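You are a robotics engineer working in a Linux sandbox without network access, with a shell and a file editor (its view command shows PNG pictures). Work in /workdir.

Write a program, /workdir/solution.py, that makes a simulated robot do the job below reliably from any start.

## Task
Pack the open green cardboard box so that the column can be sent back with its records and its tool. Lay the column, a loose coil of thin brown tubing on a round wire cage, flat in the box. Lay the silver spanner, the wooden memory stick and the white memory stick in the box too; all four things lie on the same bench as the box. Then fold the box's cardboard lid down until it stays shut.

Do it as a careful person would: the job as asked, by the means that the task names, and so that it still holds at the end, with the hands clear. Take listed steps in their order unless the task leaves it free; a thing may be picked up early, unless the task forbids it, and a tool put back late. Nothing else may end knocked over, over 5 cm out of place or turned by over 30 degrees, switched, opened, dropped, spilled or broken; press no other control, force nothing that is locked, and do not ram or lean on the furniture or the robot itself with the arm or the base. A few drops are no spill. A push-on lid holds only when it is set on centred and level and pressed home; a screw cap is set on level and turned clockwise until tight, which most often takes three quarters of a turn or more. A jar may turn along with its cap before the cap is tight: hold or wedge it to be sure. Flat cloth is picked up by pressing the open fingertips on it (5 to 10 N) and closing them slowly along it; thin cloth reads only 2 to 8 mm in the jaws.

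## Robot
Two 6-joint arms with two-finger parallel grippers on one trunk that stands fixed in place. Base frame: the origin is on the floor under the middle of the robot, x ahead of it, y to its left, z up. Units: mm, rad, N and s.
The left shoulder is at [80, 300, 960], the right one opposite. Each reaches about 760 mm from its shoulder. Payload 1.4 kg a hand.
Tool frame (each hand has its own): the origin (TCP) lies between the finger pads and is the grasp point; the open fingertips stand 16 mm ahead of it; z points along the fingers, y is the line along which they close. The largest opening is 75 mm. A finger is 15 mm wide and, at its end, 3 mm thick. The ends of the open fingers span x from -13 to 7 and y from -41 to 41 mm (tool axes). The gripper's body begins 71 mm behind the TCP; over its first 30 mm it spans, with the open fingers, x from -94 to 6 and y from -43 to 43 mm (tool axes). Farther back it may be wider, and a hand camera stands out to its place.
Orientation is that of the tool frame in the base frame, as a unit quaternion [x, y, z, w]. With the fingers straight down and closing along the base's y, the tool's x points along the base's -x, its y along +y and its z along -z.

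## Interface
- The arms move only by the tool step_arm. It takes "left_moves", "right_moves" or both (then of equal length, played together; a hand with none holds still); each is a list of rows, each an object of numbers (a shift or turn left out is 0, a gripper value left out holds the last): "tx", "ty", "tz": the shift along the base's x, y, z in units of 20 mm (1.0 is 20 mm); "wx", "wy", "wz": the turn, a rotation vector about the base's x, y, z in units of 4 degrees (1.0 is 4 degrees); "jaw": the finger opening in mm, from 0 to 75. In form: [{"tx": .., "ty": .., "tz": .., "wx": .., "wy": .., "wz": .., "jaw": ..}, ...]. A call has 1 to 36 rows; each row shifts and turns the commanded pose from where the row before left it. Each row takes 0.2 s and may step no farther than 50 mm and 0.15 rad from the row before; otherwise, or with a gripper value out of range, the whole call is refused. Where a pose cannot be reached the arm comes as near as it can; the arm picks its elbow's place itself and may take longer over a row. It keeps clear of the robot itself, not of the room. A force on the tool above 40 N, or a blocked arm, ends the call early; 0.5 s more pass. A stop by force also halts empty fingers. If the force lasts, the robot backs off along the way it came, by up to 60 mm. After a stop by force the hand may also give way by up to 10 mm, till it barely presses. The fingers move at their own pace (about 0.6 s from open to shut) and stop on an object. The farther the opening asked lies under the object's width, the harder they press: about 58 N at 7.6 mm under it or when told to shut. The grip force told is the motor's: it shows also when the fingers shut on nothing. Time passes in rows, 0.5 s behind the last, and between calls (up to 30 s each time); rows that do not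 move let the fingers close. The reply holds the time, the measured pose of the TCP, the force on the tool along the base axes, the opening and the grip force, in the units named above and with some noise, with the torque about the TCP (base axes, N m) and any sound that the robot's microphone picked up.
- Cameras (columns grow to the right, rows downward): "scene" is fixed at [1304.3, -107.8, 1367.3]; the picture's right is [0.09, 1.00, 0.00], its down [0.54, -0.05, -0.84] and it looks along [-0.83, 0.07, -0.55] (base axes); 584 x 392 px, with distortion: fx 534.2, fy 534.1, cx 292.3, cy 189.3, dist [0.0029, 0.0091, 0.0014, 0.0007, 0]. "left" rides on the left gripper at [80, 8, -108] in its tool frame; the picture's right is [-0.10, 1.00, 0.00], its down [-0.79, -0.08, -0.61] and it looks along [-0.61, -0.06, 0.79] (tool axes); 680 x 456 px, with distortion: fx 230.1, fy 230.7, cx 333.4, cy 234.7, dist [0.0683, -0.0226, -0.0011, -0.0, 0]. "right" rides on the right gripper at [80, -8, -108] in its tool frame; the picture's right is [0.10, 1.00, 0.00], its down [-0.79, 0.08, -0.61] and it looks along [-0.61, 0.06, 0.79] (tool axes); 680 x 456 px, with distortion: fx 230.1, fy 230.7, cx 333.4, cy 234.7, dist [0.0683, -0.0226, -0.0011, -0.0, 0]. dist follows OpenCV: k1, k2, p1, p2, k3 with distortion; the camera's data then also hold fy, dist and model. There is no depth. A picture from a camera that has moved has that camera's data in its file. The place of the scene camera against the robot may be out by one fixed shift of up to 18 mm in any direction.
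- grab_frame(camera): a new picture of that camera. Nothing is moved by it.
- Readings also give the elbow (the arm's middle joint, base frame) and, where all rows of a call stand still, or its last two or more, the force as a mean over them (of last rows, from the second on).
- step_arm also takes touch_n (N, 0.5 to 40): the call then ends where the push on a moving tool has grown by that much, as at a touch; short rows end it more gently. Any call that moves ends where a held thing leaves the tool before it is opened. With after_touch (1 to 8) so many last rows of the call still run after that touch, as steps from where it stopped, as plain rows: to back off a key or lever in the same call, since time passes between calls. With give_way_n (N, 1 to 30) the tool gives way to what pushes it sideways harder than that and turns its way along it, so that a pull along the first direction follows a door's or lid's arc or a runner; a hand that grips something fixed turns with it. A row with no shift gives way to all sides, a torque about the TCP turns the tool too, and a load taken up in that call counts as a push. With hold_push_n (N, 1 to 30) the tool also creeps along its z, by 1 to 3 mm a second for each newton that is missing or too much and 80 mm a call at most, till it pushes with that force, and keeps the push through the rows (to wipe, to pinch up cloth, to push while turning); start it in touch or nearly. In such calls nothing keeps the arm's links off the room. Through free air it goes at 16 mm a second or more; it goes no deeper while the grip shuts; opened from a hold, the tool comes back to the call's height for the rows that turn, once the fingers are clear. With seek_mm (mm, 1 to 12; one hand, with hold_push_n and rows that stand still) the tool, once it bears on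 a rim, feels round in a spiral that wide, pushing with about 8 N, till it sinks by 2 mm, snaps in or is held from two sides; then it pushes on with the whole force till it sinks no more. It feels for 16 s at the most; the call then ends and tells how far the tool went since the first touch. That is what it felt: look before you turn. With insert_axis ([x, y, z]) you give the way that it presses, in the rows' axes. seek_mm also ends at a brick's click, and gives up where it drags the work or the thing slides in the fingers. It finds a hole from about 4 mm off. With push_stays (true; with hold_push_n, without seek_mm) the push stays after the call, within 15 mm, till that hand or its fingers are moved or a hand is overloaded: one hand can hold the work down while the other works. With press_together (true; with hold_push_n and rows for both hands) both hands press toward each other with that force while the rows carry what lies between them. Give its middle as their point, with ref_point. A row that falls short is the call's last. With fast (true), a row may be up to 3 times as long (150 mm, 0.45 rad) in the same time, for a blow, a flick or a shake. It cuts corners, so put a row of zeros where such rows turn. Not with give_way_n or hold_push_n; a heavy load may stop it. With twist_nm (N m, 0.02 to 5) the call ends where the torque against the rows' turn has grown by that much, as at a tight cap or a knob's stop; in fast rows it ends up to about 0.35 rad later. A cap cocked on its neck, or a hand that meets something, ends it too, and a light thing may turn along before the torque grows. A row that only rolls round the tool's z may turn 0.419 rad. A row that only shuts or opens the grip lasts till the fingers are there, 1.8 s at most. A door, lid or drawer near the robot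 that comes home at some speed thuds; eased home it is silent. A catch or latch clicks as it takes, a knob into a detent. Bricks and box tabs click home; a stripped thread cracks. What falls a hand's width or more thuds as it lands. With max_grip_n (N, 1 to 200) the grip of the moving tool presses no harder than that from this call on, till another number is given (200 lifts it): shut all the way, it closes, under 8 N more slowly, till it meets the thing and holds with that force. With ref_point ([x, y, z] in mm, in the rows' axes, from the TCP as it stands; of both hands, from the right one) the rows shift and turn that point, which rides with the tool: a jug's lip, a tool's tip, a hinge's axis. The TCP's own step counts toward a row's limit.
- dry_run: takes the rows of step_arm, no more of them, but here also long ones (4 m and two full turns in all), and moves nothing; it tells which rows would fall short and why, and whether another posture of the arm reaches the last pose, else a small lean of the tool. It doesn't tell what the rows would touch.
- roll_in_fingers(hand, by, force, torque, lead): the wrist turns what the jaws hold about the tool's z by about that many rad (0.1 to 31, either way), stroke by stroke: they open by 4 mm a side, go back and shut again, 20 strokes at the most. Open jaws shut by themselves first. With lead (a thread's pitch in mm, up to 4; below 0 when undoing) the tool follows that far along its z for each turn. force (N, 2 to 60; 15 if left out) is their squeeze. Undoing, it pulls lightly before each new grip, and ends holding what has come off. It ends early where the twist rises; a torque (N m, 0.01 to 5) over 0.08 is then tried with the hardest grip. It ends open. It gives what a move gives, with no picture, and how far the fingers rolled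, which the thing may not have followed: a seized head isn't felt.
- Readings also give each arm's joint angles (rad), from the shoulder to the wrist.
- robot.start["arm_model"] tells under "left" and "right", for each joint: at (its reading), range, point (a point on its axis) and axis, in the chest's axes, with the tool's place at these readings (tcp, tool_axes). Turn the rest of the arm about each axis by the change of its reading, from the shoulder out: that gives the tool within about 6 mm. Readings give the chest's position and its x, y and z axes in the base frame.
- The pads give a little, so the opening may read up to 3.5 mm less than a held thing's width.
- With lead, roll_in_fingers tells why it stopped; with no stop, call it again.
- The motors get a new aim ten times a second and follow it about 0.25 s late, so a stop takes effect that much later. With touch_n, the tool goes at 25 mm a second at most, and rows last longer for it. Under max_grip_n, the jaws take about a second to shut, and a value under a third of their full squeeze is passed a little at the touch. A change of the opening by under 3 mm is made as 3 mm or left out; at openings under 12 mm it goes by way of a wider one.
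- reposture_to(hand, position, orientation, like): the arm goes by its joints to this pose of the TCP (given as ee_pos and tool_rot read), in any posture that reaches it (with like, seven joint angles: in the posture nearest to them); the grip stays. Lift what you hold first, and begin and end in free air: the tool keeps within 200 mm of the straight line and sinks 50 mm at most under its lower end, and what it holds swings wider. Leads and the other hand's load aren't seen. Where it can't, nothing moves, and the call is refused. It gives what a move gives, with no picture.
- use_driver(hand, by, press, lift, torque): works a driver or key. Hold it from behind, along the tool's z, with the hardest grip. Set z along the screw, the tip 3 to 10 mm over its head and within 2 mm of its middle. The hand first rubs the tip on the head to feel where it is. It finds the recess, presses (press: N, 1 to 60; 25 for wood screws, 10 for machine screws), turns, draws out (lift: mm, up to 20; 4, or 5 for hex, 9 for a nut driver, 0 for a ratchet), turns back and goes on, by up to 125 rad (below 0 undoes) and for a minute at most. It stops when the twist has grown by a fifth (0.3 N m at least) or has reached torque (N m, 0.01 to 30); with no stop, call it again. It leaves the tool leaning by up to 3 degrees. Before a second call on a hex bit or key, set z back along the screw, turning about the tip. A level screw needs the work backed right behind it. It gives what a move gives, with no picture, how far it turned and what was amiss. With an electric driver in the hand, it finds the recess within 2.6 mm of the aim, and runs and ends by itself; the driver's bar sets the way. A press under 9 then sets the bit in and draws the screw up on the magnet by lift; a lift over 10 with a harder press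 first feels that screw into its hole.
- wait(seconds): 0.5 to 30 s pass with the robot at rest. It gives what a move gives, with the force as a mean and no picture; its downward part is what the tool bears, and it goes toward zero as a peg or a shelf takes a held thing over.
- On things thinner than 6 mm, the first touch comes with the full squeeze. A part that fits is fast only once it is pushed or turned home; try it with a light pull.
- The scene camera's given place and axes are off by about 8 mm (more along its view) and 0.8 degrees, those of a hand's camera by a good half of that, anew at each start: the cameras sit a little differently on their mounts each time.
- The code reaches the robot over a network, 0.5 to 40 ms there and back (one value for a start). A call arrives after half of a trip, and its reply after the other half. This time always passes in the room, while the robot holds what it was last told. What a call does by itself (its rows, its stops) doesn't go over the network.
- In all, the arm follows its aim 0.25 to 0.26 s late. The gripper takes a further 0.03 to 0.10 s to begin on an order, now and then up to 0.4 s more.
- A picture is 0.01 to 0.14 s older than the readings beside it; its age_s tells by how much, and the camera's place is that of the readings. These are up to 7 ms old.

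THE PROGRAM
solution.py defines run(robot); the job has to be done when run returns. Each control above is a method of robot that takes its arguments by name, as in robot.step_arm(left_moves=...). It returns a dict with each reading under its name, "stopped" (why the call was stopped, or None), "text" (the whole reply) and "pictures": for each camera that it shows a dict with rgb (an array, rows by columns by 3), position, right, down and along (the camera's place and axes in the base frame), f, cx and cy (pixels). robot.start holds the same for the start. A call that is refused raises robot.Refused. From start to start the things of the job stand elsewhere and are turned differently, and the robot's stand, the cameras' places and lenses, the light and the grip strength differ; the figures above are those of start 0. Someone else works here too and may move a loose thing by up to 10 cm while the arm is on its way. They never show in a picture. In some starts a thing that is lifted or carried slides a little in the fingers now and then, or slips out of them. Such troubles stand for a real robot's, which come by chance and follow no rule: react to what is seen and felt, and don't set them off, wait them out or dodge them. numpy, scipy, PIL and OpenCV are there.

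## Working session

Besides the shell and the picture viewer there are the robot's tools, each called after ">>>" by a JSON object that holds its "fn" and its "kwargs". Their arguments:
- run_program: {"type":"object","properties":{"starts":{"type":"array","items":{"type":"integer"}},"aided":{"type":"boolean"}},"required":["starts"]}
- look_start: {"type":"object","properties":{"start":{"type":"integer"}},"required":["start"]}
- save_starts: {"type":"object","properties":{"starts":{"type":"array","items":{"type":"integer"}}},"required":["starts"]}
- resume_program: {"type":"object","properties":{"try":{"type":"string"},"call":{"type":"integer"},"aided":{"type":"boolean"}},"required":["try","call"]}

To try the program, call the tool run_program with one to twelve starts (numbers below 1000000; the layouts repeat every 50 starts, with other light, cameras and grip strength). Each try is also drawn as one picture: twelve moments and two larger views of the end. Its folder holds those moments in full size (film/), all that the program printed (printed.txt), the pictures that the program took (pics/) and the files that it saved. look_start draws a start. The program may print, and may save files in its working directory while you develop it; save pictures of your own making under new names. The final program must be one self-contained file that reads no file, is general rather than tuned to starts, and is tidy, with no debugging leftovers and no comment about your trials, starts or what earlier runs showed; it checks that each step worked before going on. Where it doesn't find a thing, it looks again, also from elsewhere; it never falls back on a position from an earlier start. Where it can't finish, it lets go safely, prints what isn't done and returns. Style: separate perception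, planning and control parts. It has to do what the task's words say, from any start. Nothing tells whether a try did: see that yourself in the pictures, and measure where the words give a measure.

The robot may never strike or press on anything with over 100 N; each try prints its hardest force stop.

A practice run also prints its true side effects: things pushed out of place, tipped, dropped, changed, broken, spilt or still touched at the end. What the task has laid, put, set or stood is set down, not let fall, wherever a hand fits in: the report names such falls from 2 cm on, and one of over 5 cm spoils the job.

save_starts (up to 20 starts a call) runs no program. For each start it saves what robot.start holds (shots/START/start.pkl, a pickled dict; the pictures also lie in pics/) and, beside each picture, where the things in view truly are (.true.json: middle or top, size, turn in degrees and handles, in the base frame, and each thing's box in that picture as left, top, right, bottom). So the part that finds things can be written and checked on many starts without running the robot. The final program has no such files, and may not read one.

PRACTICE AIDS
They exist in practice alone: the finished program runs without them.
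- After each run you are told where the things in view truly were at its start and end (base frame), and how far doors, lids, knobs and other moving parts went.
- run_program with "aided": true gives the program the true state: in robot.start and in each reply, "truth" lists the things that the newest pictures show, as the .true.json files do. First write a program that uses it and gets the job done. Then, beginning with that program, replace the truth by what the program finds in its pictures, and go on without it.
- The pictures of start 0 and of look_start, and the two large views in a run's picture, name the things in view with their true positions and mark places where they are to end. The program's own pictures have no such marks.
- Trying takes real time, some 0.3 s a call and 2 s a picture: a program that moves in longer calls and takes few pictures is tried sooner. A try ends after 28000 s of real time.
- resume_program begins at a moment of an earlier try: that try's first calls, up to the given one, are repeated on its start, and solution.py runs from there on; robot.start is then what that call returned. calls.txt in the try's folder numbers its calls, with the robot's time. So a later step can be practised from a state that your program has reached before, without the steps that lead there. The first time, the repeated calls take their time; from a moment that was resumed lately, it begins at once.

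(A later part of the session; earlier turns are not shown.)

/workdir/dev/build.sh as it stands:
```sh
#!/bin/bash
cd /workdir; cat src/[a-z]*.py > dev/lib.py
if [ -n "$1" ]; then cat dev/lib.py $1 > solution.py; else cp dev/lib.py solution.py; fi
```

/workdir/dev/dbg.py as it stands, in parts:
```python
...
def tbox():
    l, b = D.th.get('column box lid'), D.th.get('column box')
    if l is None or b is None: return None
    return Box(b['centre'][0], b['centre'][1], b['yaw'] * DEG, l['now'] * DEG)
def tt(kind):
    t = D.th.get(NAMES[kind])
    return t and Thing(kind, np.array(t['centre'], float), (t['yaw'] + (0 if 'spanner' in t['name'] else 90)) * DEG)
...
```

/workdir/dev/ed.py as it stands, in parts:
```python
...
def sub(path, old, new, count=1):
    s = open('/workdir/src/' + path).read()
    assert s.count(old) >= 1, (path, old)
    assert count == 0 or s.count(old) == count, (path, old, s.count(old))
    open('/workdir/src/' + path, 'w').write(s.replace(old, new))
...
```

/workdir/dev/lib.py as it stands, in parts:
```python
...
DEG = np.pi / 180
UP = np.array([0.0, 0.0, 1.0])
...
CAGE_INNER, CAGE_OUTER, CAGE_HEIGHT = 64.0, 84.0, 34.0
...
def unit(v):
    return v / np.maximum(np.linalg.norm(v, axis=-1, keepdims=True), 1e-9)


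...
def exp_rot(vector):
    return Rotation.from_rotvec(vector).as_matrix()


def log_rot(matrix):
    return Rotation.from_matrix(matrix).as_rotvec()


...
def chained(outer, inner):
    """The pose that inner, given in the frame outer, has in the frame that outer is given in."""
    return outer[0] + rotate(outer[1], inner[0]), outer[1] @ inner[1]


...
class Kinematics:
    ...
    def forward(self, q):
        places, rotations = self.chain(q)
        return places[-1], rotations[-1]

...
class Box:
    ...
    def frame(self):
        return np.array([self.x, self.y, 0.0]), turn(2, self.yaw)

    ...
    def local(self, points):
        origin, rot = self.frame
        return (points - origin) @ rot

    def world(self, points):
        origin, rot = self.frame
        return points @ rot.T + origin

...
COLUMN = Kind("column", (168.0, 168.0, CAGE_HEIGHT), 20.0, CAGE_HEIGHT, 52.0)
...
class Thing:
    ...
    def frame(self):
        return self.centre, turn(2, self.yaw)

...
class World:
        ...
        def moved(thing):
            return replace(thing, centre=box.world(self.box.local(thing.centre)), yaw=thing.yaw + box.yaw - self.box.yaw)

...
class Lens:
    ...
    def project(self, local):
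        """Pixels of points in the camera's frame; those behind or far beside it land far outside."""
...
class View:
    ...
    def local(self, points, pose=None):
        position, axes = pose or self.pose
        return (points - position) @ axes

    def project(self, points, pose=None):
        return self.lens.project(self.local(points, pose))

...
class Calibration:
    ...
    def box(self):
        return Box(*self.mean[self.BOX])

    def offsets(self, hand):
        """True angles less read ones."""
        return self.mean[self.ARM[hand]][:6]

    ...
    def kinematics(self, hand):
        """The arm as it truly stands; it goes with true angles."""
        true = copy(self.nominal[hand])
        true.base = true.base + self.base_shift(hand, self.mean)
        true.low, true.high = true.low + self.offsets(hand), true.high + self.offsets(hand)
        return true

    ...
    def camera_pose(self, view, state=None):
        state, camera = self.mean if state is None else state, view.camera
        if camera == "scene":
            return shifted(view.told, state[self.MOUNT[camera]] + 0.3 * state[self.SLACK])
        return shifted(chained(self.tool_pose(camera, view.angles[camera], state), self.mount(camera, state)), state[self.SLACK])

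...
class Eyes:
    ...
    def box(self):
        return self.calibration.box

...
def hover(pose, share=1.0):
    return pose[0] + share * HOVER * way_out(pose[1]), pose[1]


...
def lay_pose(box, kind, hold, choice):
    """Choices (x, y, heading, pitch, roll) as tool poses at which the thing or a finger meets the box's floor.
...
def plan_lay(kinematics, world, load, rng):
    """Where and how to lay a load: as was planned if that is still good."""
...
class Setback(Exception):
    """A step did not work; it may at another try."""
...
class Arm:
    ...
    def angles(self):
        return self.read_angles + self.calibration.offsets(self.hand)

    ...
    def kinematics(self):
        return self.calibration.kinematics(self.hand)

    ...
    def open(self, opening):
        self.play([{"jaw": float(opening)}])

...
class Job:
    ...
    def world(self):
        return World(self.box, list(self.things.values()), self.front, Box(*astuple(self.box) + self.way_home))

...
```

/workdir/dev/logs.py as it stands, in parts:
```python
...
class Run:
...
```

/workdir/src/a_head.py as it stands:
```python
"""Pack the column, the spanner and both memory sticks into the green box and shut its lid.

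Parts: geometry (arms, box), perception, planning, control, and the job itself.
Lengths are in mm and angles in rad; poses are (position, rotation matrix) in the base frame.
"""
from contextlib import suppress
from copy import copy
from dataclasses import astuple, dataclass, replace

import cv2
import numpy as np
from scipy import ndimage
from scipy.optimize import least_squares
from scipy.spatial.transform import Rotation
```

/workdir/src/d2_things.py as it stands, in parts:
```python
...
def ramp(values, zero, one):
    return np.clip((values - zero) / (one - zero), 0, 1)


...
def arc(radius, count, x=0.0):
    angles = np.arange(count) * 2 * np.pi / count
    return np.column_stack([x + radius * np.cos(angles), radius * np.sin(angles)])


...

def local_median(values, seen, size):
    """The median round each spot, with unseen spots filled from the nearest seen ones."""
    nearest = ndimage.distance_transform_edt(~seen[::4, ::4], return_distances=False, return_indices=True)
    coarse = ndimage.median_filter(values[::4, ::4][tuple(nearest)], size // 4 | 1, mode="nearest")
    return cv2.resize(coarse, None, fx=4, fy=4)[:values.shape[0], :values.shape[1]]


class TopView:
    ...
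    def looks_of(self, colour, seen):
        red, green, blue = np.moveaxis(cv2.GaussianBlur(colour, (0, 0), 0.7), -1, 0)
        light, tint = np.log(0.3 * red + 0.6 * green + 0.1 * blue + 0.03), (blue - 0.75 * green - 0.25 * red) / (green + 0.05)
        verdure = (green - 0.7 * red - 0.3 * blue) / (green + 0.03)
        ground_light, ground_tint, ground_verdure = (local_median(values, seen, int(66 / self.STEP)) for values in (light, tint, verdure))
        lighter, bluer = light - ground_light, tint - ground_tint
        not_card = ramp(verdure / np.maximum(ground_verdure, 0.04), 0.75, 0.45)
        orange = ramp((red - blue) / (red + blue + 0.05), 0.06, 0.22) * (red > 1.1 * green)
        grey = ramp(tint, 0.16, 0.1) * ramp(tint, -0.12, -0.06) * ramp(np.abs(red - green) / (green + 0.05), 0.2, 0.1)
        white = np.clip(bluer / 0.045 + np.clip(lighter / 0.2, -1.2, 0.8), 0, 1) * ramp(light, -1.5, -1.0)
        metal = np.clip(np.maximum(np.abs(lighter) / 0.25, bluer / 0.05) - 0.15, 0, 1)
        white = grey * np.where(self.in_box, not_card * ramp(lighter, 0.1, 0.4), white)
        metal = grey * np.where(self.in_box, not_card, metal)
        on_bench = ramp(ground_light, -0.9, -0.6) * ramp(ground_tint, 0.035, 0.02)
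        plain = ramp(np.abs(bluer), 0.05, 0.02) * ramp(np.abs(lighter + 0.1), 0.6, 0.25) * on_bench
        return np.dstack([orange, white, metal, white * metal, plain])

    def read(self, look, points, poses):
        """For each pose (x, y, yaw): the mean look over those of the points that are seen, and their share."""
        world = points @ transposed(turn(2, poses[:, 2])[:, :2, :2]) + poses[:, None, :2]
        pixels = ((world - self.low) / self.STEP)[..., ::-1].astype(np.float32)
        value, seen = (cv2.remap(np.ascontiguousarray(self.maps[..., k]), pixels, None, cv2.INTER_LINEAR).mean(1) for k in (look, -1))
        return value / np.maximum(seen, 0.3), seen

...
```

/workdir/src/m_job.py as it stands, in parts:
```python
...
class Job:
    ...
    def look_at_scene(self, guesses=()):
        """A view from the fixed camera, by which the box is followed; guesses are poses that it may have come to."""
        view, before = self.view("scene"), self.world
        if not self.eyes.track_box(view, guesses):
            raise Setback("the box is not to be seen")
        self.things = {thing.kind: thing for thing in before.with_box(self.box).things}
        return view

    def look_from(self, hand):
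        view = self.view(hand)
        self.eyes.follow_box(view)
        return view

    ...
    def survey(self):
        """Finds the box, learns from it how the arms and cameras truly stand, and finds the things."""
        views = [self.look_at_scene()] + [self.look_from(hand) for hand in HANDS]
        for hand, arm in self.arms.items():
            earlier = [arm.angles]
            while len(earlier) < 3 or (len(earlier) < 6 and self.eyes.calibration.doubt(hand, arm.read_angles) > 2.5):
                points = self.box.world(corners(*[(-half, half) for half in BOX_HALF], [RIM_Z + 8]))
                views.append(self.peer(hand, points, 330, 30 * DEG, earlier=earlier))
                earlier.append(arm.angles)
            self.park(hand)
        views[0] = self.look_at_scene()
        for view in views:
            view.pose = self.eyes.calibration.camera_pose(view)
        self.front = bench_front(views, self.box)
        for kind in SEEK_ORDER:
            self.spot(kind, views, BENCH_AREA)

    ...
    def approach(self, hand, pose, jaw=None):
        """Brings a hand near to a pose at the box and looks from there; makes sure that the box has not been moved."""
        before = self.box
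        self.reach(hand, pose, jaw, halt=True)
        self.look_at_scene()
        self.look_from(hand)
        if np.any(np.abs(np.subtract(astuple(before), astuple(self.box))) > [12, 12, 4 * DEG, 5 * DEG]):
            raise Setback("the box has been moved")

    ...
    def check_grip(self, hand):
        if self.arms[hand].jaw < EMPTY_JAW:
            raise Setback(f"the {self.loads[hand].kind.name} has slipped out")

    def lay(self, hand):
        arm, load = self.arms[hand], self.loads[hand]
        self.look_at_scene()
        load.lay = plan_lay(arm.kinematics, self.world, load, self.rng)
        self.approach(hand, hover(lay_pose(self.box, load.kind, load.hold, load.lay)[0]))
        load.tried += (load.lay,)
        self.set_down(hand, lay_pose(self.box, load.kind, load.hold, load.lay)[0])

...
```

```bash
cd /workdir; grep -n "least_squares\|copy(" src/*.py; cat > /tmp/e10.py <<'EOF'
import sys
sys.path.insert(0,'/workdir/dev'); from ed import *
d='d2_things.py'
sub(d,'''        orange = ramp((red - blue) / (red + blue + 0.05), 0.06, 0.22) * (red > 1.1 * green)
''','')
sub(d,'np.dstack([orange, white,','np.dstack([orangeness(red, green, blue), white,')
sub(d,'''def local_median(''','''def orangeness(red, green, blue):
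    return ramp((red - blue) / (red + blue + 0.05), 0.06, 0.22) * (red > 1.1 * green)


def local_median(''')
s=open('/workdir/src/'+d).read()
s=s.rstrip('\n')+'''


def column_hold(views, tool, hold):
    """The held column's pose in the tool frame. It may have swung about the fingers: the coil's colour shows how far."""
    ring = arc((CAGE_INNER + CAGE_OUTER) / 2, 120) @ np.eye(2, 3)

    def swung(by):
        return chained((np.zeros(3), exp_rot(by)), hold)

    def off_ring(view, pixels, by):
        centre, rot = chained(tool, swung(by))
        points = ring @ rot.T + centre
        scale = np.maximum(view.local(points)[:, 2], 30) / view.lens.focal[0]
        return np.min(cdist(pixels, view.project(points)) * scale, 1)

    spots = []
    for view in views:
        orange = orangeness(*np.moveaxis(cv2.GaussianBlur(view.colour, (0, 0), 1), -1, 0))
        pixels = np.argwhere(orange > 0.7)[:, ::-1]
        pixels = pixels[off_ring(view, pixels, np.zeros(3)) < 45]
        spots.append((view, pixels[::len(pixels) // 300 + 1]))

    def misses(by):
        return np.concatenate([off_ring(view, pixels, by) for view, pixels in spots] + [60 * by])

    return swung(least_squares(misses, np.zeros(3), loss="soft_l1", f_scale=6, x_scale=0.1).x)


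'''
open('/workdir/src/'+d,'w').write(s)
sub('a_head.py','from scipy.spatial.transform','from scipy.spatial.distance import cdist\nfrom scipy.spatial.transform')
EOF
python /tmp/e10.py; dev/build.sh dev/dbg.py; cat > dev/holds2.py <<'EOF'
from logs import *
import os,time
np.set_printoptions(precision=0,suppress=True,linewidth=200)
ims=[]
for d in sorted(sum([glob.glob(f'/workdir/runs/{p}_start*') for p in sys.argv[1:]],[])):
    name=os.path.basename(d);r=Run(name)
    for n,(cam,pic,reading,th,mean,cov,loads,things) in enumerate(r.log,1):
        if not loads or cam=='scene' or loads[cam][0]!='column': continue
        hold=loads[cam][1];vs=r.view(n-1);v=r.view(n);C=r.E.calibration;vs.pose=C.camera_pose(vs)
        pose=C.kinematics(cam).forward(v.angles[cam]+C.offsets(cam));t=C.box.world(tbox(th).local(tt(th,COLUMN).centre))
        o=f'{name:12s} {n}'
        for lab,views in (('none',[]),('scene',[vs]),('hand',[v]),('both',[vs,v])):
            t0=time.time();h=column_hold(views,pose,hold) if views else hold
            c,R=chained(pose,h);f=unit((c-pose[0])*[1,1,0]);e=t-c
            o+=f" {lab} [{e@f:3.0f}{e@np.cross(UP,f):4.0f}{e[2]:4.0f}]"
        print(o,'turn',log_rot(h[1]@hold[1].T)/DEG,f'{time.time()-t0:.2f}s');break
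EOF
cd dev; OMP_NUM_THREADS=1 python holds2.py 014 017 018
```

```text
src/a_head.py:13:from scipy.optimize import least_squares
src/d1_track.py:38:        true = copy(self.nominal[hand])
src/d1_track.py:66:        mean, cov = mean.copy(), cov.copy()
src/d1_track.py:86:        mean, cov = self.mean.copy(), self.cov.copy()
src/d1_track.py:108:        self.mean, self.cov = fit.state.copy(), fit.cov
src/f_path.py:75:            moved = trial.copy()
014_start1   28 none [ -0   3  -1] scene [ -1  -4  -4] hand [ -0   5  -0] both [ -0   1  -0] turn [-1. -3. -1.] 0.06s
014_start10  28 none [  1   8   3] scene [  0  -3  -1] hand [  0   3  -0] both [  1   3   0] turn [ 1.  4. -5.] 0.06s
014_start11  30 none [ -2  -2   3] scene [ -2  -1  -4] hand [ -2  -0   2] both [ -2   0   1] turn [-0. -0.  2.] 0.06s
014_start12  25 none [ -1  -4 -12] scene [ -1   2  -5] hand [ -3 -14  -5] both [ -1  -1  -4] turn [ 5. -5. -3.] 0.06s
014_start16  27 none [ -2  -6   3] scene [ -2   0   2] hand [ -2  -1   1] both [ -2  -1   1] turn [ 0. -1.  4.] 0.06s
014_start2   28 none [ -1   3   0] scene [ -1  -1   0] hand [ -1   5  -1] both [ -1   2   0] turn [-1.  1. -1.] 0.05s
014_start30  22 none [  1  -5   3] scene [  1   3   1] hand [  0  -0   1] both [  0   0   1] turn [-0.  1.  4.] 0.05s
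014_start33  22 none [ -3  -1   3] scene [ -3   3   3] hand [ -3  -1   1] both [ -3  -1   1] turn [-2.  2.  1.] 0.05s
014_start5   22 none [ -2  -0  -0] scene [ -2  -2  -1] hand [ -9  33  -7] both [ -2  -1  -1] turn [-0. -2. -1.] 0.06s
014_start7   28 none [  0   1   0] scene [  0  -1   0] hand [ -0   6  -1] both [  0   1   0] turn [-0.  0. -0.] 0.05s
014_start8   25 none [ -1  -2  -1] scene [ -1  -0  -0] hand [ -1  -9  -1] both [ -1  -1  -0] turn [1. 1. 0.] 0.07s
014_start9   29 none [ -2   1  -0] scene [ -2   1  -1] hand [ -2  -3  -3] both [ -2   1  -2] turn [-1.  0.  1.] 0.05s
017_start14  28 none [  1  11   3] scene [  1   3  -1] hand [  1   5  -2] both [  1   4  -2] turn [ 2.  4. -6.] 0.05s
017_start15  22 none [ -2 -11  -4] scene [ -1  -3  -2] hand [ -1  -1  -2] both [ -1  -2  -2] turn [-0.  0.  7.] 0.05s
018_start0   22 none [ -3  -6 -13] scene [ -3   3  -7] hand [-15 -40  -3] both [ -3  -4  -4] turn [ 5. -5. -5.] 0.06s
018_start25  22 none [ -1  -1   3] scene [ -1  -0   1] hand [ -1  -1   1] both [ -1  -1   1] turn [-1. -1.  1.] 0.05s
018_start26  26 none [  2  -5   0] scene [  2   2  -1] hand [  2  -4  -2] both [  2   1  -1] turn [ 2. -6.  3.] 0.06s
018_start27  22 none [ -0  -5   6] scene [ -1   1   2] hand [ -1   1   1] both [ -1   1   1] turn [-1. -0.  6.] 0.06s
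018_start29  22 none [ -5   1  -4] scene [ -5   7  -5] hand [ -6 -14  -5] both [ -5   2  -2] turn [ 2. -1. -0.] 0.05s
018_start3   22 none [ -2  -5   4] scene [ -2   0   1] hand [ -2  -1   0] both [ -2  -0   1] turn [-1. -1.  4.] 0.05s
018_start35  25 none [ -1  -2   3] scene [ -1   2  -1] hand [ -1  -1   2] both [ -1  -0   2] turn [0. 1. 2.] 0.05s
018_start39  22 none [ -3   3  -1] scene [ -3   4  -1] hand [ -9 -29   3] both [ -3   0   2] turn [-0. -0. -3.] 0.05s
```

```bash
cd /workdir; cat > /tmp/e11.py <<'EOF'
import sys
sys.path.insert(0,'/workdir/dev'); from ed import *
d='d2_things.py'
sub(d,'''[off_ring(view, pixels, by) for view, pixels in spots] + [60 * by])''','''[np.arcsinh(off_ring(view, pixels, by) / 8) for view, pixels in spots] + [25 * by])''')
sub(d,''', loss="soft_l1", f_scale=6, x_scale=0.1).x''',''').x''')
EOF
python /tmp/e11.py; dev/build.sh dev/dbg.py; cd dev; OMP_NUM_THREADS=1 python holds2.py 014 017 018
```

```text
014_start1   28 none [ -0   3  -1] scene [ -0  -2  -2] hand [ -0   5  -0] both [ -0   1   0] turn [-1. -3. -1.] 0.05s
014_start10  28 none [  1   8   3] scene [  1   3   2] hand [  0   4  -0] both [  1   3   0] turn [ 1.  3. -5.] 0.05s
014_start11  30 none [ -2  -2   3] scene [ -2  -1  -3] hand [ -2  -0   2] both [ -2   0   1] turn [-0. -0.  2.] 0.08s
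014_start12  25 none [ -1  -4 -12] scene [ -1   2  -5] hand [ -2 -12  -5] both [ -1  -2  -4] turn [ 5. -4. -3.] 0.06s
014_start16  27 none [ -2  -6   3] scene [ -2  -0   2] hand [ -2  -2   1] both [ -2  -1   1] turn [ 0. -0.  4.] 0.06s
014_start2   28 none [ -1   3   0] scene [ -1  -0   1] hand [ -1   4  -1] both [ -1   2   0] turn [-1.  1. -1.] 0.05s
014_start30  22 none [  1  -5   3] scene [  1   1   2] hand [  0  -0   1] both [  0  -0   1] turn [-0.  1.  4.] 0.05s
014_start33  22 none [ -3  -1   3] scene [ -3   1   1] hand [ -3  -1   1] both [ -3  -1   1] turn [-2.  2.  1.] 0.04s
014_start5   22 none [ -2  -0  -0] scene [ -2  -2  -0] hand [ -2   7  -3] both [ -2  -1  -1] turn [-0. -2. -1.] 0.04s
014_start7   28 none [  0   1   0] scene [  0  -1   0] hand [ -0   4  -1] both [  0   1   0] turn [-0.  0. -0.] 0.05s
014_start8   25 none [ -1  -2  -1] scene [ -1  -0  -0] hand [ -1  -5  -1] both [ -1  -1  -0] turn [1. 1. 0.] 0.05s
014_start9   29 none [ -2   1  -0] scene [ -2   1  -1] hand [ -2  -1  -2] both [ -2   1  -2] turn [-1.  0.  1.] 0.04s
017_start14  28 none [  1  11   3] scene [  1   3  -1] hand [  1   6  -2] both [  1   5  -2] turn [ 2.  3. -5.] 0.05s
017_start15  22 none [ -2 -11  -4] scene [ -1  -4  -3] hand [ -1  -2  -2] both [ -1  -2  -2] turn [-0. -0.  7.] 0.05s
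018_start0   22 none [ -3  -6 -13] scene [ -3   2  -7] hand [ -5 -17  -3] both [ -3  -4  -4] turn [ 5. -5. -5.] 0.04s
018_start25  22 none [ -1  -1   3] scene [ -1  -0   1] hand [ -1  -1   2] both [ -1  -1   1] turn [-1. -1.  1.] 0.05s
018_start26  26 none [  2  -5   0] scene [  2   0  -0] hand [  2  -4  -2] both [  2  -1  -1] turn [ 1. -5.  2.] 0.05s
018_start27  22 none [ -0  -5   6] scene [ -1   1   3] hand [ -1   0   1] both [ -1   1   2] turn [-1. -0.  6.] 0.05s
018_start29  22 none [ -5   1  -4] scene [ -5   6  -5] hand [ -5  -6  -4] both [ -5   2  -2] turn [ 2. -1. -0.] 0.05s
018_start3   22 none [ -2  -5   4] scene [ -2  -0   1] hand [ -2  -1   0] both [ -2  -0   1] turn [-1. -1.  4.] 0.05s
018_start35  25 none [ -1  -2   3] scene [ -1   0   2] hand [ -1  -1   2] both [ -1  -0   2] turn [0. 1. 2.] 0.05s
018_start39  22 none [ -3   3  -1] scene [ -3   3  -1] hand [ -3  -4   3] both [ -3   1   2] turn [ 0. -0. -2.] 0.04s
```

```bash
cd /workdir; cat > /tmp/e12.py <<'EOF'
import sys
sys.path.insert(0,'/workdir/dev'); from ed import *
f='m_job.py'
sub(f,'''        """Brings a hand near to a pose at the box and looks from there; makes sure that the box has not been moved."""''',
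'''        """Brings a hand near to a pose at the box and gives the views from there; makes sure that the box has not been moved."""''')
sub(f,'''        self.look_at_scene()
        self.look_from(hand)
        if np.any(np.abs(np.subtract(astuple(before), astuple(self.box))) > [12, 12, 4 * DEG, 5 * DEG]):
            raise Setback("the box has been moved")
''','''        views = [self.look_at_scene(), self.look_from(hand)]
        if np.any(np.abs(np.subtract(astuple(before), astuple(self.box))) > [12, 12, 4 * DEG, 5 * DEG]):
            raise Setback("the box has been moved")
        return views
''')
sub(f,'''        self.approach(hand, hover(lay_pose(self.box, load.kind, load.hold, load.lay)[0]))
''','''        views = self.approach(hand, hover(lay_pose(self.box, load.kind, load.hold, load.lay)[0]))
        self.check_grip(hand)
        if load.kind is COLUMN:
            load.hold = column_hold(views, arm.pose, load.hold)
            load.lay = plan_lay(arm.kinematics, self.world, load, self.rng)
''')
EOF
python /tmp/e12.py; dev/build.sh dev/dbg.py
```

```text
(no output)
```

>>> {"fn": "run_program", "kwargs": {"starts": [64,50,67,68,69,70,71,73,81,82,86,87], "aided": true}}

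```text
start 64: the program ran to its end; ended at 367 s after 269 calls; force stops 0; side effects: none; picture: runs/019_start64/film.png
truly, at the start (base frame, mm): capillary column middle [579.0, 309.0, 767.0], turned 117.0 degrees; column box top [572.0, -31.0, 753.0], turned 81.0 degrees; wooden memory stick middle [395.0, -245.0, 755.0], turned 172.0 degrees; white memory stick middle [421.0, -317.0, 754.0], turned 2.0 degrees; 10 mm spanner middle [589.0, -318.0, 753.0], turned -7.0 degrees; column box lid middle [484.0, -18.0, 955.0], turned to 79.9 degrees (shut 0.0, open 100.0); column box middle [572.0, -31.0, 799.0], turned 81.0 degrees; headspace cap middle [805.0, -260.0, 821.0], turned -90.0 degrees; headspace cap middle [805.0, -364.0, 821.0], turned -90.0 degrees; headspace cap middle [813.0, -312.0, 821.0], turned -90.0 degrees; headspace vial middle [805.0, -260.0, 787.0], turned -90.0 degrees; headspace vial middle [805.0, -364.0, 787.0], turned -90.0 degrees; headspace vial middle [813.0, -312.0, 787.0], turned -90.0 degrees; vial cap middle [804.0, -200.0, 782.0], turned -90.0 degrees; sample vial middle [804.0, -200.0, 768.0], turned -90.0 degrees; vial cap middle [804.0, -143.0, 782.0], turned -90.0 degrees
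truly, at the end (base frame, mm): capillary column middle [571.0, 20.0, 771.0], turned 81.0 degrees; column box top [570.0, -30.0, 753.0], turned 83.0 degrees; column box lid middle [570.0, -30.0, 849.0], turned to -0.0 degrees (shut 0.0, open 100.0)
truly, parts that move: column box lid turns from 0 (shut) to 100 (open) degrees: 79.9 at the start, -0 to 87.4 on the way, -0 at the end; space key slides from 0 (shut) to 3 (open) mm: -0 at the start, -0 to -0 on the way, -0 at the end; vortex switch turns from -10 (shut) to 10 (open) degrees: -10 at the start, -10 to -10 on the way, -10 at the end
The box is packed and shut.

start 50: the program ran to its end; ended at 508 s after 253 calls; force stops 0; side effects: column box was pushed out of place; picture: runs/019_start50/film.png
truly, at the start (base frame, mm): capillary column middle [661.0, 278.0, 767.0], turned 115.0 degrees; column box top [600.0, -25.0, 753.0], turned -22.0 degrees; wooden memory stick middle [510.0, -304.0, 755.0], turned 107.0 degrees; white memory stick middle [516.0, -450.0, 754.0], turned -115.0 degrees; 10 mm spanner middle [618.0, -279.0, 753.0], turned 57.0 degrees; column box lid middle [633.0, 57.0, 955.0], turned to 79.9 degrees (shut 0.0, open 100.0); column box middle [600.0, -25.0, 799.0], turned -22.0 degrees
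truly, at the end (base frame, mm): capillary column middle [661.0, 278.0, 767.0], turned 115.0 degrees; wooden memory stick middle [510.0, -304.0, 755.0], turned 107.0 degrees; white memory stick middle [516.0, -450.0, 754.0], turned -115.0 degrees; 10 mm spanner middle [618.0, -279.0, 753.0], turned 57.0 degrees; column box lid middle [723.0, -59.0, 849.0], turned to -0.0 degrees (shut 0.0, open 100.0)
truly, parts that move: column box lid turns from 0 (shut) to 100 (open) degrees: 79.9 at the start, -0 to 79.9 on the way, -0 at the end; vortex switch turns from -10 (shut) to 10 (open) degrees: -10 at the start, -10 to -10 on the way, -10 at the end; vortex cup slides from 0 (shut) to 3 (open) mm: -0 at the start, -0 to -0 on the way, -0 at the end
Setback: the right arm is held up
Setback: the right arm is held up
Setback: the right arm is held up
Setback: the right arm is held up
Setback: the right arm is held up
Setback: the right arm is held up
Not finished, as the right arm is held up: the column is not in the box; the spanner is not in the box; the wooden memory stick is not in the box; the white memory stick is not in the box; the lid is not shut

start 67: the program ran to its end; ended at 362 s after 271 calls; force stops 0; side effects: none; picture: runs/019_start67/film.png
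truly, at the start (base frame, mm): capillary column middle [424.0, 383.0, 767.0], turned -12.0 degrees; column box top [538.0, 69.0, 753.0], turned 88.0 degrees; wooden memory stick middle [335.0, -201.0, 755.0], turned 160.0 degrees; white memory stick middle [505.0, -194.0, 754.0], turned 88.0 degrees; 10 mm spanner middle [503.0, -323.0, 753.0], turned -111.0 degrees; column box lid middle [449.0, 71.0, 955.0], turned to 79.9 degrees (shut 0.0, open 100.0); column box middle [538.0, 69.0, 799.0], turned 88.0 degrees; headspace cap middle [755.0, -314.0, 821.0], turned -90.0 degrees; headspace vial middle [755.0, -314.0, 787.0], turned -90.0 degrees; headspace cap middle [763.0, -262.0, 821.0], turned -90.0 degrees; headspace cap middle [755.0, -210.0, 821.0], turned -90.0 degrees; headspace vial middle [763.0, -262.0, 787.0], turned -90.0 degrees; headspace vial middle [755.0, -210.0, 787.0], turned -90.0 degrees; lab beaker middle [765.0, -400.0, 797.0], turned -90.0 degrees; vial cap middle [754.0, -150.0, 782.0], turned -90.0 degrees; sample vial middle [754.0, -150.0, 768.0], turned -90.0 degrees
truly, at the end (base frame, mm): capillary column middle [524.0, 117.0, 771.0], turned -61.0 degrees; column box lid middle [534.0, 69.0, 849.0], turned to -0.0 degrees (shut 0.0, open 100.0); microfibre cloth middle [463.0, -762.0, 753.0], its own corners [[364.0, -660.0, 753.0], [359.0, -854.0, 753.0], [555.0, -861.0, 753.0], [560.0, -666.0, 754.0]], 100% lying open
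truly, parts that move: column box lid turns from 0 (shut) to 100 (open) degrees: 79.9 at the start, -0 to 97.5 on the way, -0 at the end; vortex switch turns from -10 (shut) to 10 (open) degrees: -10 at the start, -10 to -10 on the way, -10 at the end
The box is packed and shut.

start 68: the program ran to its end; ended at 374 s after 256 calls; force stops 0; side effects: none; picture: runs/019_start68/film.png
truly, at the start (base frame, mm): capillary column middle [473.0, 360.0, 767.0], turned 57.0 degrees; column box top [579.0, 100.0, 753.0], turned 176.0 degrees; wooden memory stick middle [491.0, -179.0, 755.0], turned 9.0 degrees; white memory stick middle [579.0, -213.0, 754.0], turned -105.0 degrees; 10 mm spanner middle [526.0, -369.0, 753.0], turned 168.0 degrees; column box lid middle [573.0, 11.0, 955.0], turned to 79.9 degrees (shut 0.0, open 100.0); column box middle [579.0, 100.0, 799.0], turned 176.0 degrees; headspace cap middle [805.0, -314.0, 821.0], turned -90.0 degrees; headspace vial middle [805.0, -314.0, 787.0], turned -90.0 degrees; headspace cap middle [813.0, -262.0, 821.0], turned -90.0 degrees; headspace cap middle [805.0, -210.0, 821.0], turned -90.0 degrees; headspace vial middle [813.0, -262.0, 787.0], turned -90.0 degrees; headspace vial middle [805.0, -210.0, 787.0], turned -90.0 degrees; lab beaker middle [815.0, -400.0, 797.0], turned -90.0 degrees; vial cap middle [804.0, -150.0, 782.0], turned -90.0 degrees; sample vial middle [804.0, -150.0, 768.0], turned -90.0 degrees
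truly, at the end (base frame, mm): capillary column middle [609.0, 102.0, 771.0], turned -106.0 degrees; column box top [579.0, 101.0, 753.0], turned 176.0 degrees; wooden memory stick middle [608.0, 102.0, 759.0], turned -114.0 degrees; column box lid middle [579.0, 101.0, 849.0], turned to -0.0 degrees (shut 0.0, open 100.0); microfibre cloth middle [513.0, -762.0, 753.0], its own corners [[414.0, -660.0, 753.0], [409.0, -854.0, 753.0], [605.0, -861.0, 753.0], [610.0, -666.0, 754.0]], 100% lying open
truly, parts that move: column box lid turns from 0 (shut) to 100 (open) degrees: 79.9 at the start, -0 to 79.9 on the way, -0 at the end
The box is packed and shut.

start 69: the program ran to its end; ended at 339 s after 246 calls; force stops 0; side effects: none; picture: runs/019_start69/film.png
truly, at the start (base frame, mm): capillary column middle [501.0, 329.0, 767.0], turned -157.0 degrees; column box top [559.0, -25.0, 753.0], turned 102.0 degrees; wooden memory stick middle [470.0, -239.0, 755.0], turned 175.0 degrees; white memory stick middle [405.0, -417.0, 754.0], turned 78.0 degrees; 10 mm spanner middle [516.0, -351.0, 753.0], turned -95.0 degrees; column box lid middle [472.0, -44.0, 955.0], turned to 79.9 degrees (shut 0.0, open 100.0); column box middle [559.0, -25.0, 799.0], turned 102.0 degrees; headspace cap middle [805.0, -260.0, 821.0], turned -90.0 degrees; headspace cap middle [805.0, -364.0, 821.0], turned -90.0 degrees; headspace cap middle [813.0, -312.0, 821.0], turned -90.0 degrees; headspace vial middle [805.0, -260.0, 787.0], turned -90.0 degrees; headspace vial middle [805.0, -364.0, 787.0], turned -90.0 degrees; headspace vial middle [813.0, -312.0, 787.0], turned -90.0 degrees; vial cap middle [804.0, -200.0, 782.0], turned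 -90.0 degrees; vial cap middle [804.0, -143.0, 782.0], turned -90.0 degrees
truly, at the end (base frame, mm): column box lid middle [556.0, -25.0, 849.0], turned to -0.0 degrees (shut 0.0, open 100.0)
truly, parts that move: column box lid turns from 0 (shut) to 100 (open) degrees: 79.9 at the start, -0 to 98.2 on the way, -0 at the end
The box is packed and shut.

start 70: the program ran to its end; ended at 371 s after 264 calls; force stops 0; side effects: none; picture: runs/019_start70/film.png
truly, at the start (base frame, mm): capillary column middle [558.0, 266.0, 767.0], turned -175.0 degrees; column box top [546.0, -14.0, 753.0], turned 101.0 degrees; wooden memory stick middle [479.0, -240.0, 755.0], turned -83.0 degrees; white memory stick middle [506.0, -293.0, 754.0], turned 143.0 degrees; 10 mm spanner middle [510.0, -399.0, 753.0], turned 40.0 degrees; column box lid middle [459.0, -31.0, 955.0], turned to 79.9 degrees (shut 0.0, open 100.0); column box middle [546.0, -14.0, 799.0], turned 101.0 degrees; headspace cap middle [805.0, -260.0, 821.0], turned -90.0 degrees; headspace cap middle [805.0, -364.0, 821.0], turned -90.0 degrees; headspace cap middle [813.0, -312.0, 821.0], turned -90.0 degrees; headspace vial middle [805.0, -260.0, 787.0], turned -90.0 degrees; headspace vial middle [805.0, -364.0, 787.0], turned -90.0 degrees; headspace vial middle [813.0, -312.0, 787.0], turned -90.0 degrees; vial cap middle [804.0, -200.0, 782.0], turned -90.0 degrees; vial cap middle [804.0, -143.0, 782.0], turned -90.0 degrees
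truly, at the end (base frame, mm): column box lid middle [545.0, -17.0, 849.0], turned to -0.0 degrees (shut 0.0, open 100.0)
truly, parts that move: column box lid turns from 0 (shut) to 100 (open) degrees: 79.9 at the start, -0 to 99.5 on the way, -0 at the end; vortex switch turns from -10 (shut) to 10 (open) degrees: -10 at the start, -10 to -10 on the way, -10 at the end
The box is packed and shut.

start 71: the program ran to its end; ended at 411 s after 285 calls; force stops 0; side effects: none; picture: runs/019_start71/film.png
truly, at the start (base frame, mm): capillary column middle [585.0, 282.0, 767.0], turned 106.0 degrees; column box top [666.0, -7.0, 753.0], turned -173.0 degrees; wooden memory stick middle [522.0, -194.0, 755.0], turned -72.0 degrees; white memory stick middle [618.0, -396.0, 754.0], turned 60.0 degrees; 10 mm spanner middle [556.0, -279.0, 753.0], turned 146.0 degrees; column box lid middle [677.0, -95.0, 955.0], turned to 79.9 degrees (shut 0.0, open 100.0); column box middle [666.0, -7.0, 799.0], turned -173.0 degrees
truly, at the end (base frame, mm): capillary column middle [714.0, -7.0, 771.0], turned 135.0 degrees; column box lid middle [664.0, -8.0, 849.0], turned to -0.0 degrees (shut 0.0, open 100.0)
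truly, parts that move: column box lid turns from 0 (shut) to 100 (open) degrees: 79.9 at the start, -0 to 79.9 on the way, -0 at the end
Setback: the white memory stick keeps being moved
The box is packed and shut.

start 73: the program ran to its end; ended at 391 s after 261 calls; force stops 0; side effects: none; picture: runs/019_start73/film.png
truly, at the start (base frame, mm): capillary column middle [537.0, 332.0, 767.0], turned -56.0 degrees; column box top [599.0, 33.0, 753.0], turned -169.0 degrees; wooden memory stick middle [522.0, -196.0, 755.0], turned -38.0 degrees; white memory stick middle [437.0, -386.0, 754.0], turned 60.0 degrees; 10 mm spanner middle [588.0, -288.0, 753.0], turned -92.0 degrees; column box lid middle [615.0, -54.0, 955.0], turned to 79.9 degrees (shut 0.0, open 100.0); column box middle [599.0, 33.0, 799.0], turned -169.0 degrees; headspace cap middle [805.0, -314.0, 821.0], turned -90.0 degrees; headspace vial middle [805.0, -314.0, 787.0], turned -90.0 degrees; headspace cap middle [813.0, -262.0, 821.0], turned -90.0 degrees; headspace cap middle [805.0, -210.0, 821.0], turned -90.0 degrees; headspace vial middle [813.0, -262.0, 787.0], turned -90.0 degrees; headspace vial middle [805.0, -210.0, 787.0], turned -90.0 degrees; lab beaker middle [815.0, -400.0, 797.0], turned -90.0 degrees; vial cap middle [804.0, -150.0, 782.0], turned -90.0 degrees; sample vial middle [804.0, -150.0, 768.0], turned -90.0 degrees
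truly, at the end (base frame, mm): capillary column middle [630.0, 47.0, 771.0], turned -109.0 degrees; column box top [600.0, 34.0, 753.0], turned -170.0 degrees; wooden memory stick middle [610.0, 52.0, 759.0], turned -95.0 degrees; column box lid middle [600.0, 34.0, 849.0], turned to -0.0 degrees (shut 0.0, open 100.0); microfibre cloth middle [513.0, -762.0, 753.0], its own corners [[414.0, -660.0, 753.0], [409.0, -854.0, 753.0], [605.0, -861.0, 753.0], [610.0, -666.0, 754.0]], 100% lying open
truly, parts that move: column box lid turns from 0 (shut) to 100 (open) degrees: 79.9 at the start, -0 to 79.9 on the way, -0 at the end; vortex switch turns from -10 (shut) to 10 (open) degrees: -10 at the start, -10 to -10 on the way, -10 at the end
The box is packed and shut.

start 81: the program ran to its end; ended at 424 s after 291 calls; force stops 0; side effects: none; picture: runs/019_start81/film.png
truly, at the start (base frame, mm): capillary column middle [545.0, 353.0, 767.0], turned -151.0 degrees; column box top [607.0, -2.0, 753.0], turned 110.0 degrees; wooden memory stick middle [489.0, -366.0, 755.0], turned -28.0 degrees; white memory stick middle [436.0, -455.0, 754.0], turned -123.0 degrees; 10 mm spanner middle [467.0, -233.0, 753.0], turned -172.0 degrees; column box lid middle [524.0, -32.0, 955.0], turned to 79.9 degrees (shut 0.0, open 100.0); column box middle [607.0, -2.0, 799.0], turned 110.0 degrees; headspace cap middle [805.0, -260.0, 821.0], turned -90.0 degrees; headspace cap middle [805.0, -364.0, 821.0], turned -90.0 degrees; headspace cap middle [813.0, -312.0, 821.0], turned -90.0 degrees; headspace vial middle [805.0, -260.0, 787.0], turned -90.0 degrees; headspace vial middle [805.0, -364.0, 787.0], turned -90.0 degrees; headspace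 vial middle [813.0, -312.0, 787.0], turned -90.0 degrees
truly, at the end (base frame, mm): column box lid middle [602.0, -6.0, 849.0], turned to -0.0 degrees (shut 0.0, open 100.0)
truly, parts that move: column box lid turns from 0 (shut) to 100 (open) degrees: 79.9 at the start, -0 to 96.3 on the way, -0 at the end; vortex switch turns from -10 (shut) to 10 (open) degrees: -10 at the start, -10 to -10 on the way, -10 at the end
The box is packed and shut.

start 82: the program ran to its end; ended at 332 s after 233 calls; force stops 0; side effects: none; picture: runs/019_start82/film.png
truly, at the start (base frame, mm): capillary column middle [479.0, 383.0, 767.0], turned -20.0 degrees; column box top [588.0, 25.0, 753.0], turned 20.0 degrees; wooden memory stick middle [392.0, -172.0, 755.0], turned 178.0 degrees; white memory stick middle [569.0, -394.0, 754.0], turned -156.0 degrees; 10 mm spanner middle [473.0, -273.0, 753.0], turned -144.0 degrees; column box lid middle [558.0, 108.0, 955.0], turned to 79.9 degrees (shut 0.0, open 100.0); column box middle [588.0, 25.0, 799.0], turned 20.0 degrees; headspace cap middle [805.0, -260.0, 821.0], turned -90.0 degrees; headspace cap middle [805.0, -364.0, 821.0], turned -90.0 degrees; headspace cap middle [813.0, -312.0, 821.0], turned -90.0 degrees; headspace vial middle [805.0, -260.0, 787.0], turned -90.0 degrees; headspace vial middle [805.0, -364.0, 787.0], turned -90.0 degrees; headspace vial middle [813.0, -312.0, 787.0], turned -90.0 degrees; vial cap middle [804.0, -200.0, 782.0], turned -90.0 degrees; sample vial middle [804.0, -200.0, 768.0], turned -90.0 degrees; vial cap middle [804.0, -143.0, 782.0], turned -90.0 degrees
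truly, at the end (base frame, mm): capillary column middle [622.0, 45.0, 771.0], turned -1.0 degrees; white memory stick middle [495.0, -41.0, 758.0], turned -69.0 degrees; column box lid middle [588.0, 24.0, 849.0], turned to -0.0 degrees (shut 0.0, open 100.0)
truly, parts that move: column box lid turns from 0 (shut) to 100 (open) degrees: 79.9 at the start, -0 to 79.9 on the way, -0 at the end
The box is packed and shut.

start 86: the program ran to its end; ended at 432 s after 317 calls; force stops 0; side effects: none; picture: runs/019_start86/film.png
truly, at the start (base frame, mm): capillary column middle [664.0, 383.0, 767.0], turned -16.0 degrees; column box top [616.0, 44.0, 753.0], turned 87.0 degrees; wooden memory stick middle [636.0, -196.0, 755.0], turned 146.0 degrees; white memory stick middle [549.0, -328.0, 754.0], turned 46.0 degrees; 10 mm spanner middle [677.0, -350.0, 753.0], turned 163.0 degrees; column box lid middle [527.0, 49.0, 955.0], turned to 79.9 degrees (shut 0.0, open 100.0); column box middle [616.0, 44.0, 799.0], turned 87.0 degrees
truly, at the end (base frame, mm): column box lid middle [617.0, 45.0, 849.0], turned to -0.0 degrees (shut 0.0, open 100.0)
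truly, parts that move: column box lid turns from 0 (shut) to 100 (open) degrees: 79.9 at the start, -0 to 100 on the way, -0 at the end; vortex switch turns from -10 (shut) to 10 (open) degrees: -10 at the start, -10 to -10 on the way, -10 at the end
The box is packed and shut.

start 87: the program ran to its end; ended at 371 s after 246 calls; force stops 0; side effects: none; picture: runs/019_start87/film.png
truly, at the start (base frame, mm): capillary column middle [462.0, 323.0, 767.0], turned 5.0 degrees; column box top [564.0, 62.0, 753.0], turned -169.0 degrees; wooden memory stick middle [480.0, -131.0, 755.0], turned 105.0 degrees; white memory stick middle [432.0, -379.0, 754.0], turned -97.0 degrees; 10 mm spanner middle [569.0, -246.0, 753.0], turned -115.0 degrees; column box lid middle [580.0, -25.0, 955.0], turned to 79.9 degrees (shut 0.0, open 100.0); column box middle [564.0, 62.0, 799.0], turned -169.0 degrees; headspace cap middle [805.0, -260.0, 821.0], turned -90.0 degrees; headspace cap middle [805.0, -364.0, 821.0], turned -90.0 degrees; headspace cap middle [813.0, -312.0, 821.0], turned -90.0 degrees; headspace vial middle [805.0, -260.0, 787.0], turned -90.0 degrees; headspace vial middle [805.0, -364.0, 787.0], turned -90.0 degrees; headspace vial middle [813.0, -312.0, 787.0], turned -90.0 degrees; vial cap middle [804.0, -200.0, 782.0], turned -90.0 degrees; sample vial middle [804.0, -200.0, 768.0], turned -90.0 degrees; vial cap middle [804.0, -143.0, 782.0], turned -90.0 degrees
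truly, at the end (base frame, mm): capillary column middle [592.0, 75.0, 771.0], turned -38.0 degrees; wooden memory stick middle [572.0, 85.0, 759.0], turned 80.0 degrees; column box lid middle [564.0, 62.0, 849.0], turned to -0.0 degrees (shut 0.0, open 100.0)
truly, parts that move: column box lid turns from 0 (shut) to 100 (open) degrees: 79.9 at the start, -0 to 79.9 on the way, -0 at the end
The box is packed and shut.
```

```bash
cd /workdir; cut -c1-190 runs/019_start50/trace.txt | head -60
```

```text
[    0 c0 p0] survey
[    0 c2 p2]    fit left ok  n58 0.88 s0 err [-0.7 -2.5  0.1  0.4] off [-0.  -0.  -0.  -0.2 -0.3  0.7] doubt 3.6
[    0 c3 p3]    fit right ok  n55 0.80 s1 err [-0.6 -3.3  0.1  0.4] off [ 0.1 -0.  -0.  -1.1 -1.4 -1.2] doubt 5.1
[    3 c4 p3]    travel right p [ 338.2 -450.2  971.1] miss [-1.8 -0.2  1.2] F [0.5, 0.3, -1.1] jaw 75.1 clear 104 3s
[    7 c5 p3]    travel left p [407.5 146.5 942.7] miss [0.1 0.2 0.1] F [5.2, 1.3, 0.1] jaw 75.1 clear 50 4s
[    7 c7 p5]    fit left ok  n118 0.91 s0 err [-0.4 -3.5  0.1  0.4] off [-0.  -0.   0.  -0.2 -0.4  0.6] doubt 1.9
[    9 c8 p5]    travel left p [396.2 124.3 919.6] miss [-0.2  0.9  0.1] F [4.4, 0.7, -0.8] jaw 75.1 clear 56 2s
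[    9 c10 p7]    fit left ok  n121 0.91 s0 err [-0.3 -3.7  0.1  0.4] off [-0.  -0.1 -0.1  0.  -0.4  0.6] doubt 1.6
[   15 c11 p7]    travel left p [341.3 450.3 969.2] miss [ 1.3  0.3 -0.8] F [3.0, 0.1, -1.7] jaw 75.1 clear 102 6s
[   20 c12 p7]    travel right p [ 430.8 -198.6  947. ] miss [-0.6  0.2 -4.1] F [1.1, -2.1, 2.1] jaw 75.1 clear 94 6s
[   20 c14 p9]    fit right ok  n114 0.72 s4 err [ -0.6  -0.6   0.4 -80.4] off [-0.3 -0.1 -0.3 -1.  -2.3 -1.6] doubt 2.7
[   25 c15 p9]    travel right p [ 454.4 -135.   969.8] miss [-0.2  0.3  1.7] F [-0.1, -1.3, -2.1] jaw 75.1 clear 97 5s
[   25 c17 p11]    fit right ok  n102 0.70 s4 err [ -0.4   0.3   0.6 -80.4] off [-0.5 -0.4 -0.1 -0.5 -2.3 -2.1] doubt 2.2
[   29 c18 p11]    travel right p [ 339.  -448.8  971.4] miss [-1.   1.2  1.4] F [5.8, -2.5, 3.1] jaw 75.1 clear 100 4s
[   29 c19 p12]    spot column ['s', 'l', 'r', 'l', 'l', 'r', 'r'] 0.57 [661.1 278.1] err [ 3.7 -0.9] yaw -1
[   29 c19 p12]    spot wooden memory stick ['s', 'l', 'r', 'l', 'l', 'r', 'r'] 0.73 [ 512.  -304.1] err [-0.5  0.4] yaw 0
[   29 c19 p12]    spot spanner ['s', 'l', 'r', 'l', 'l', 'r', 'r'] 0.76 [ 617.9 -279.4] err [-2.3 -1. ] yaw -0
[   29 c19 p12]    spot white memory stick ['s', 'l', 'r', 'l', 'l', 'r', 'r'] 0.85 [ 516.9 -452.7] err [-3.1 -2.2] yaw 2
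[   29 c19 p12] pack column
[   29 c21 p14]    fit left ok  n66 0.99 s2 err [ -0.2   0.5   0.6 -80.7] off [ 0.2 -0.1 -0.1  0.2 -0.4  0.6] doubt 3.2
[   29 c22 p15]    fit right ok  n80 0.90 s3 err [ -0.3   0.4   0.6 -80.7] off [-0.6 -0.4  0.1 -0.3 -2.6 -2.3] doubt 3.0
[   29 c22 p15]    spot column ['s', 'l', 'r'] 0.63 [661.2 278.5] err [ 3.5 -0.5] yaw -4
[   29 c22 p15]    spot wooden memory stick ['s', 'l', 'r'] 0.71 [ 511.9 -305.2] err [-0.6 -0.7] yaw -0
[   29 c22 p15]    spot spanner ['s', 'l', 'r'] 0.83 [ 618.8 -281.5] err [-1.4 -3. ] yaw 1
[   29 c22 p15]    spot white memory stick ['s', 'l', 'r'] 0.82 [ 517.6 -452. ] err [-2.3 -1.6] yaw 0
[   29 c22 p15]    plan_stage left (0.5, 1) 9
[   29 c22 p15] swing_lid 1.710422666954443
[   29 c22 p15]    plan_swing 24 [0.25, 0.49, 14.76, -3.16, 0.23, -0.09, 42.51, 0.45, 12.57, -2.56, 0.09, 0.27, 15.88]
[   29 c22 p15]    plan_swing 27 [0.88, 0.24, 18.55, -1.72, 0.32, -0.45, 50.47, 0.35, 29.52, -3.06, -0.35, -0.28, 26.18]
[   70 c23 p15] HEARD thud
[   70 c23 p15]    travel left p [424.5  41.1 850.5] miss [-2.3  3.1 -4.6] F [1.1, -0.1, 0.1] jaw 43.0 clear 23 41s
[   70 c25 p17]    fit left ok  n94 0.72 s4 err [ 0.1  0.6 -0.4  0.2] off [ 0.4  0.  -0.   0.1 -0.3  0.9] doubt 1.5
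[   74 c28 p17]    travel left p [404.2  -9.6 861.6] miss [-0.   0.5 -0.2] F [-1.2, 2.9, 3.8] jaw 43.0 clear 6 3s
[   92 c45 p17]    settle left p [ 518.   149.2 1024.3] miss [ 0.5 -0.2 -0.4] F [5.5, -2.3, 1.7] jaw 16.0
[   96 c50 p18]    plan_legs 40 [('right', array([131.8, -87.4, 852.7]))]
[   96 c50 p18] slide_leg right [599.7 -24.6 -21.4  98. ]
[  100 c51 p18]    travel left p [339.2 449.  967.4] miss [-0.8 -1.  -2.6] F [-1.8, -2.5, -2.1] jaw 74.7 clear 102 4s
[  106 c52 p18]    travel right p [ 734.6 -182.4  933.4] miss [ 1.  -0.6 -1.6] F [-5.5, 0.7, 2.0] jaw 56.0 clear 36 7s
[  106 c54 p20]    fit right ok  n67 0.64 s11 err [ 0.5 -0.7  0.3  1. ] off [-0.4 -0.   0.1 -0.5 -2.2 -1.9] doubt 1.9
[  111 c58 p20] SETBACK the right arm is held up
[  111 c58 p20] recover
[  121 c62 p20]    travel right p [ 338.5 -449.2  970.9] miss [-1.6  0.8  0.9] F [4.1, 0.1, -0.4] jaw 75.1 clear 103 10s
[  121 c62 p20] pack column
[  121 c64 p22]    fit left ok  n58 1.00 s3 err [ 0.5 -0.3  0.2  0.3] off [ 0.4  0.1 -0.   0.1 -0.2  0.9] doubt 2.9
[  121 c65 p23]    fit right ok  n80 0.81 s2 err [ 0.4 -0.6  0.3  0.2] off [-0.5 -0.1  0.1 -0.5 -2.3 -2. ] doubt 2.7
[  121 c65 p23]    spot column ['s', 'l', 'r'] 0.61 [662.4 276.5] err [ 2.4 -1.1] yaw -4
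[  121 c65 p23]    spot wooden memory stick ['s', 'l', 'r'] 0.69 [ 511.1 -305.3] err [-0.5 -0.3] yaw 1
[  121 c65 p23]    spot spanner ['s', 'l', 'r'] 0.82 [ 618.  -281.8] err [-1.5 -2.2] yaw 1
[  121 c65 p23]    spot white memory stick ['s', 'l', 'r'] 0.81 [ 516.3 -452. ] err [-2. -1.] yaw 0
[  121 c65 p23]    plan_stage left (0.5, 1) 9
[  121 c65 p23] swing_lid 1.710422666954443
[  121 c65 p23]    plan_swing 24 [0.58, 0.59, 15.35, -3.12, 0.2, 0.11, 53.62, 0.58, 18.98, -2.83, -0.15, -0.02, 14.0]
[  121 c65 p23]    plan_swing 31 [0.55, 0.52, 11.46, -3.14, 0.08, -0.02, 52.49, 0.57, 32.01, -3.21, -0.16, -0.16, 39.32]
[  156 c66 p23]    travel left p [435.8  15.7 855.5] miss [-0.5  2.7 -1.7] F [-1.8, 3.4, 4.4] jaw 53.6 clear 28 36s
[  156 c68 p25]    fit left ok  n69 0.64 s1 err [ 0.5 -0.4  0.2  0.4] off [ 0.4  0.1  0.   0.  -0.3  0.9] doubt 1.7
[  158 c69 p25]    travel left p [431.4  -2.7 862.4] miss [ 0.7 -0.5  1.5] F [-0.1, 1.0, 2.4] jaw 53.6 clear 23 1s
[  174 c82 p25]    settle left p [535.3 133.2 989.2] miss [-0.1 -0.1  0.5] F [-2.2, -0.2, -2.5] jaw 14.8
[  178 c87 p26]    plan_legs 37 [('right', array([132. , -87. , 852.6]))]
[  178 c87 p26] slide_leg right [619.4 -31.6 -19.7  98. ]
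[  183 c88 p26]    travel left p [340.6 450.5 968.7] miss [ 0.7  0.5 -1.3] F [-5.7, -3.6, -2.8] jaw 75.1 clear 102 4s
```

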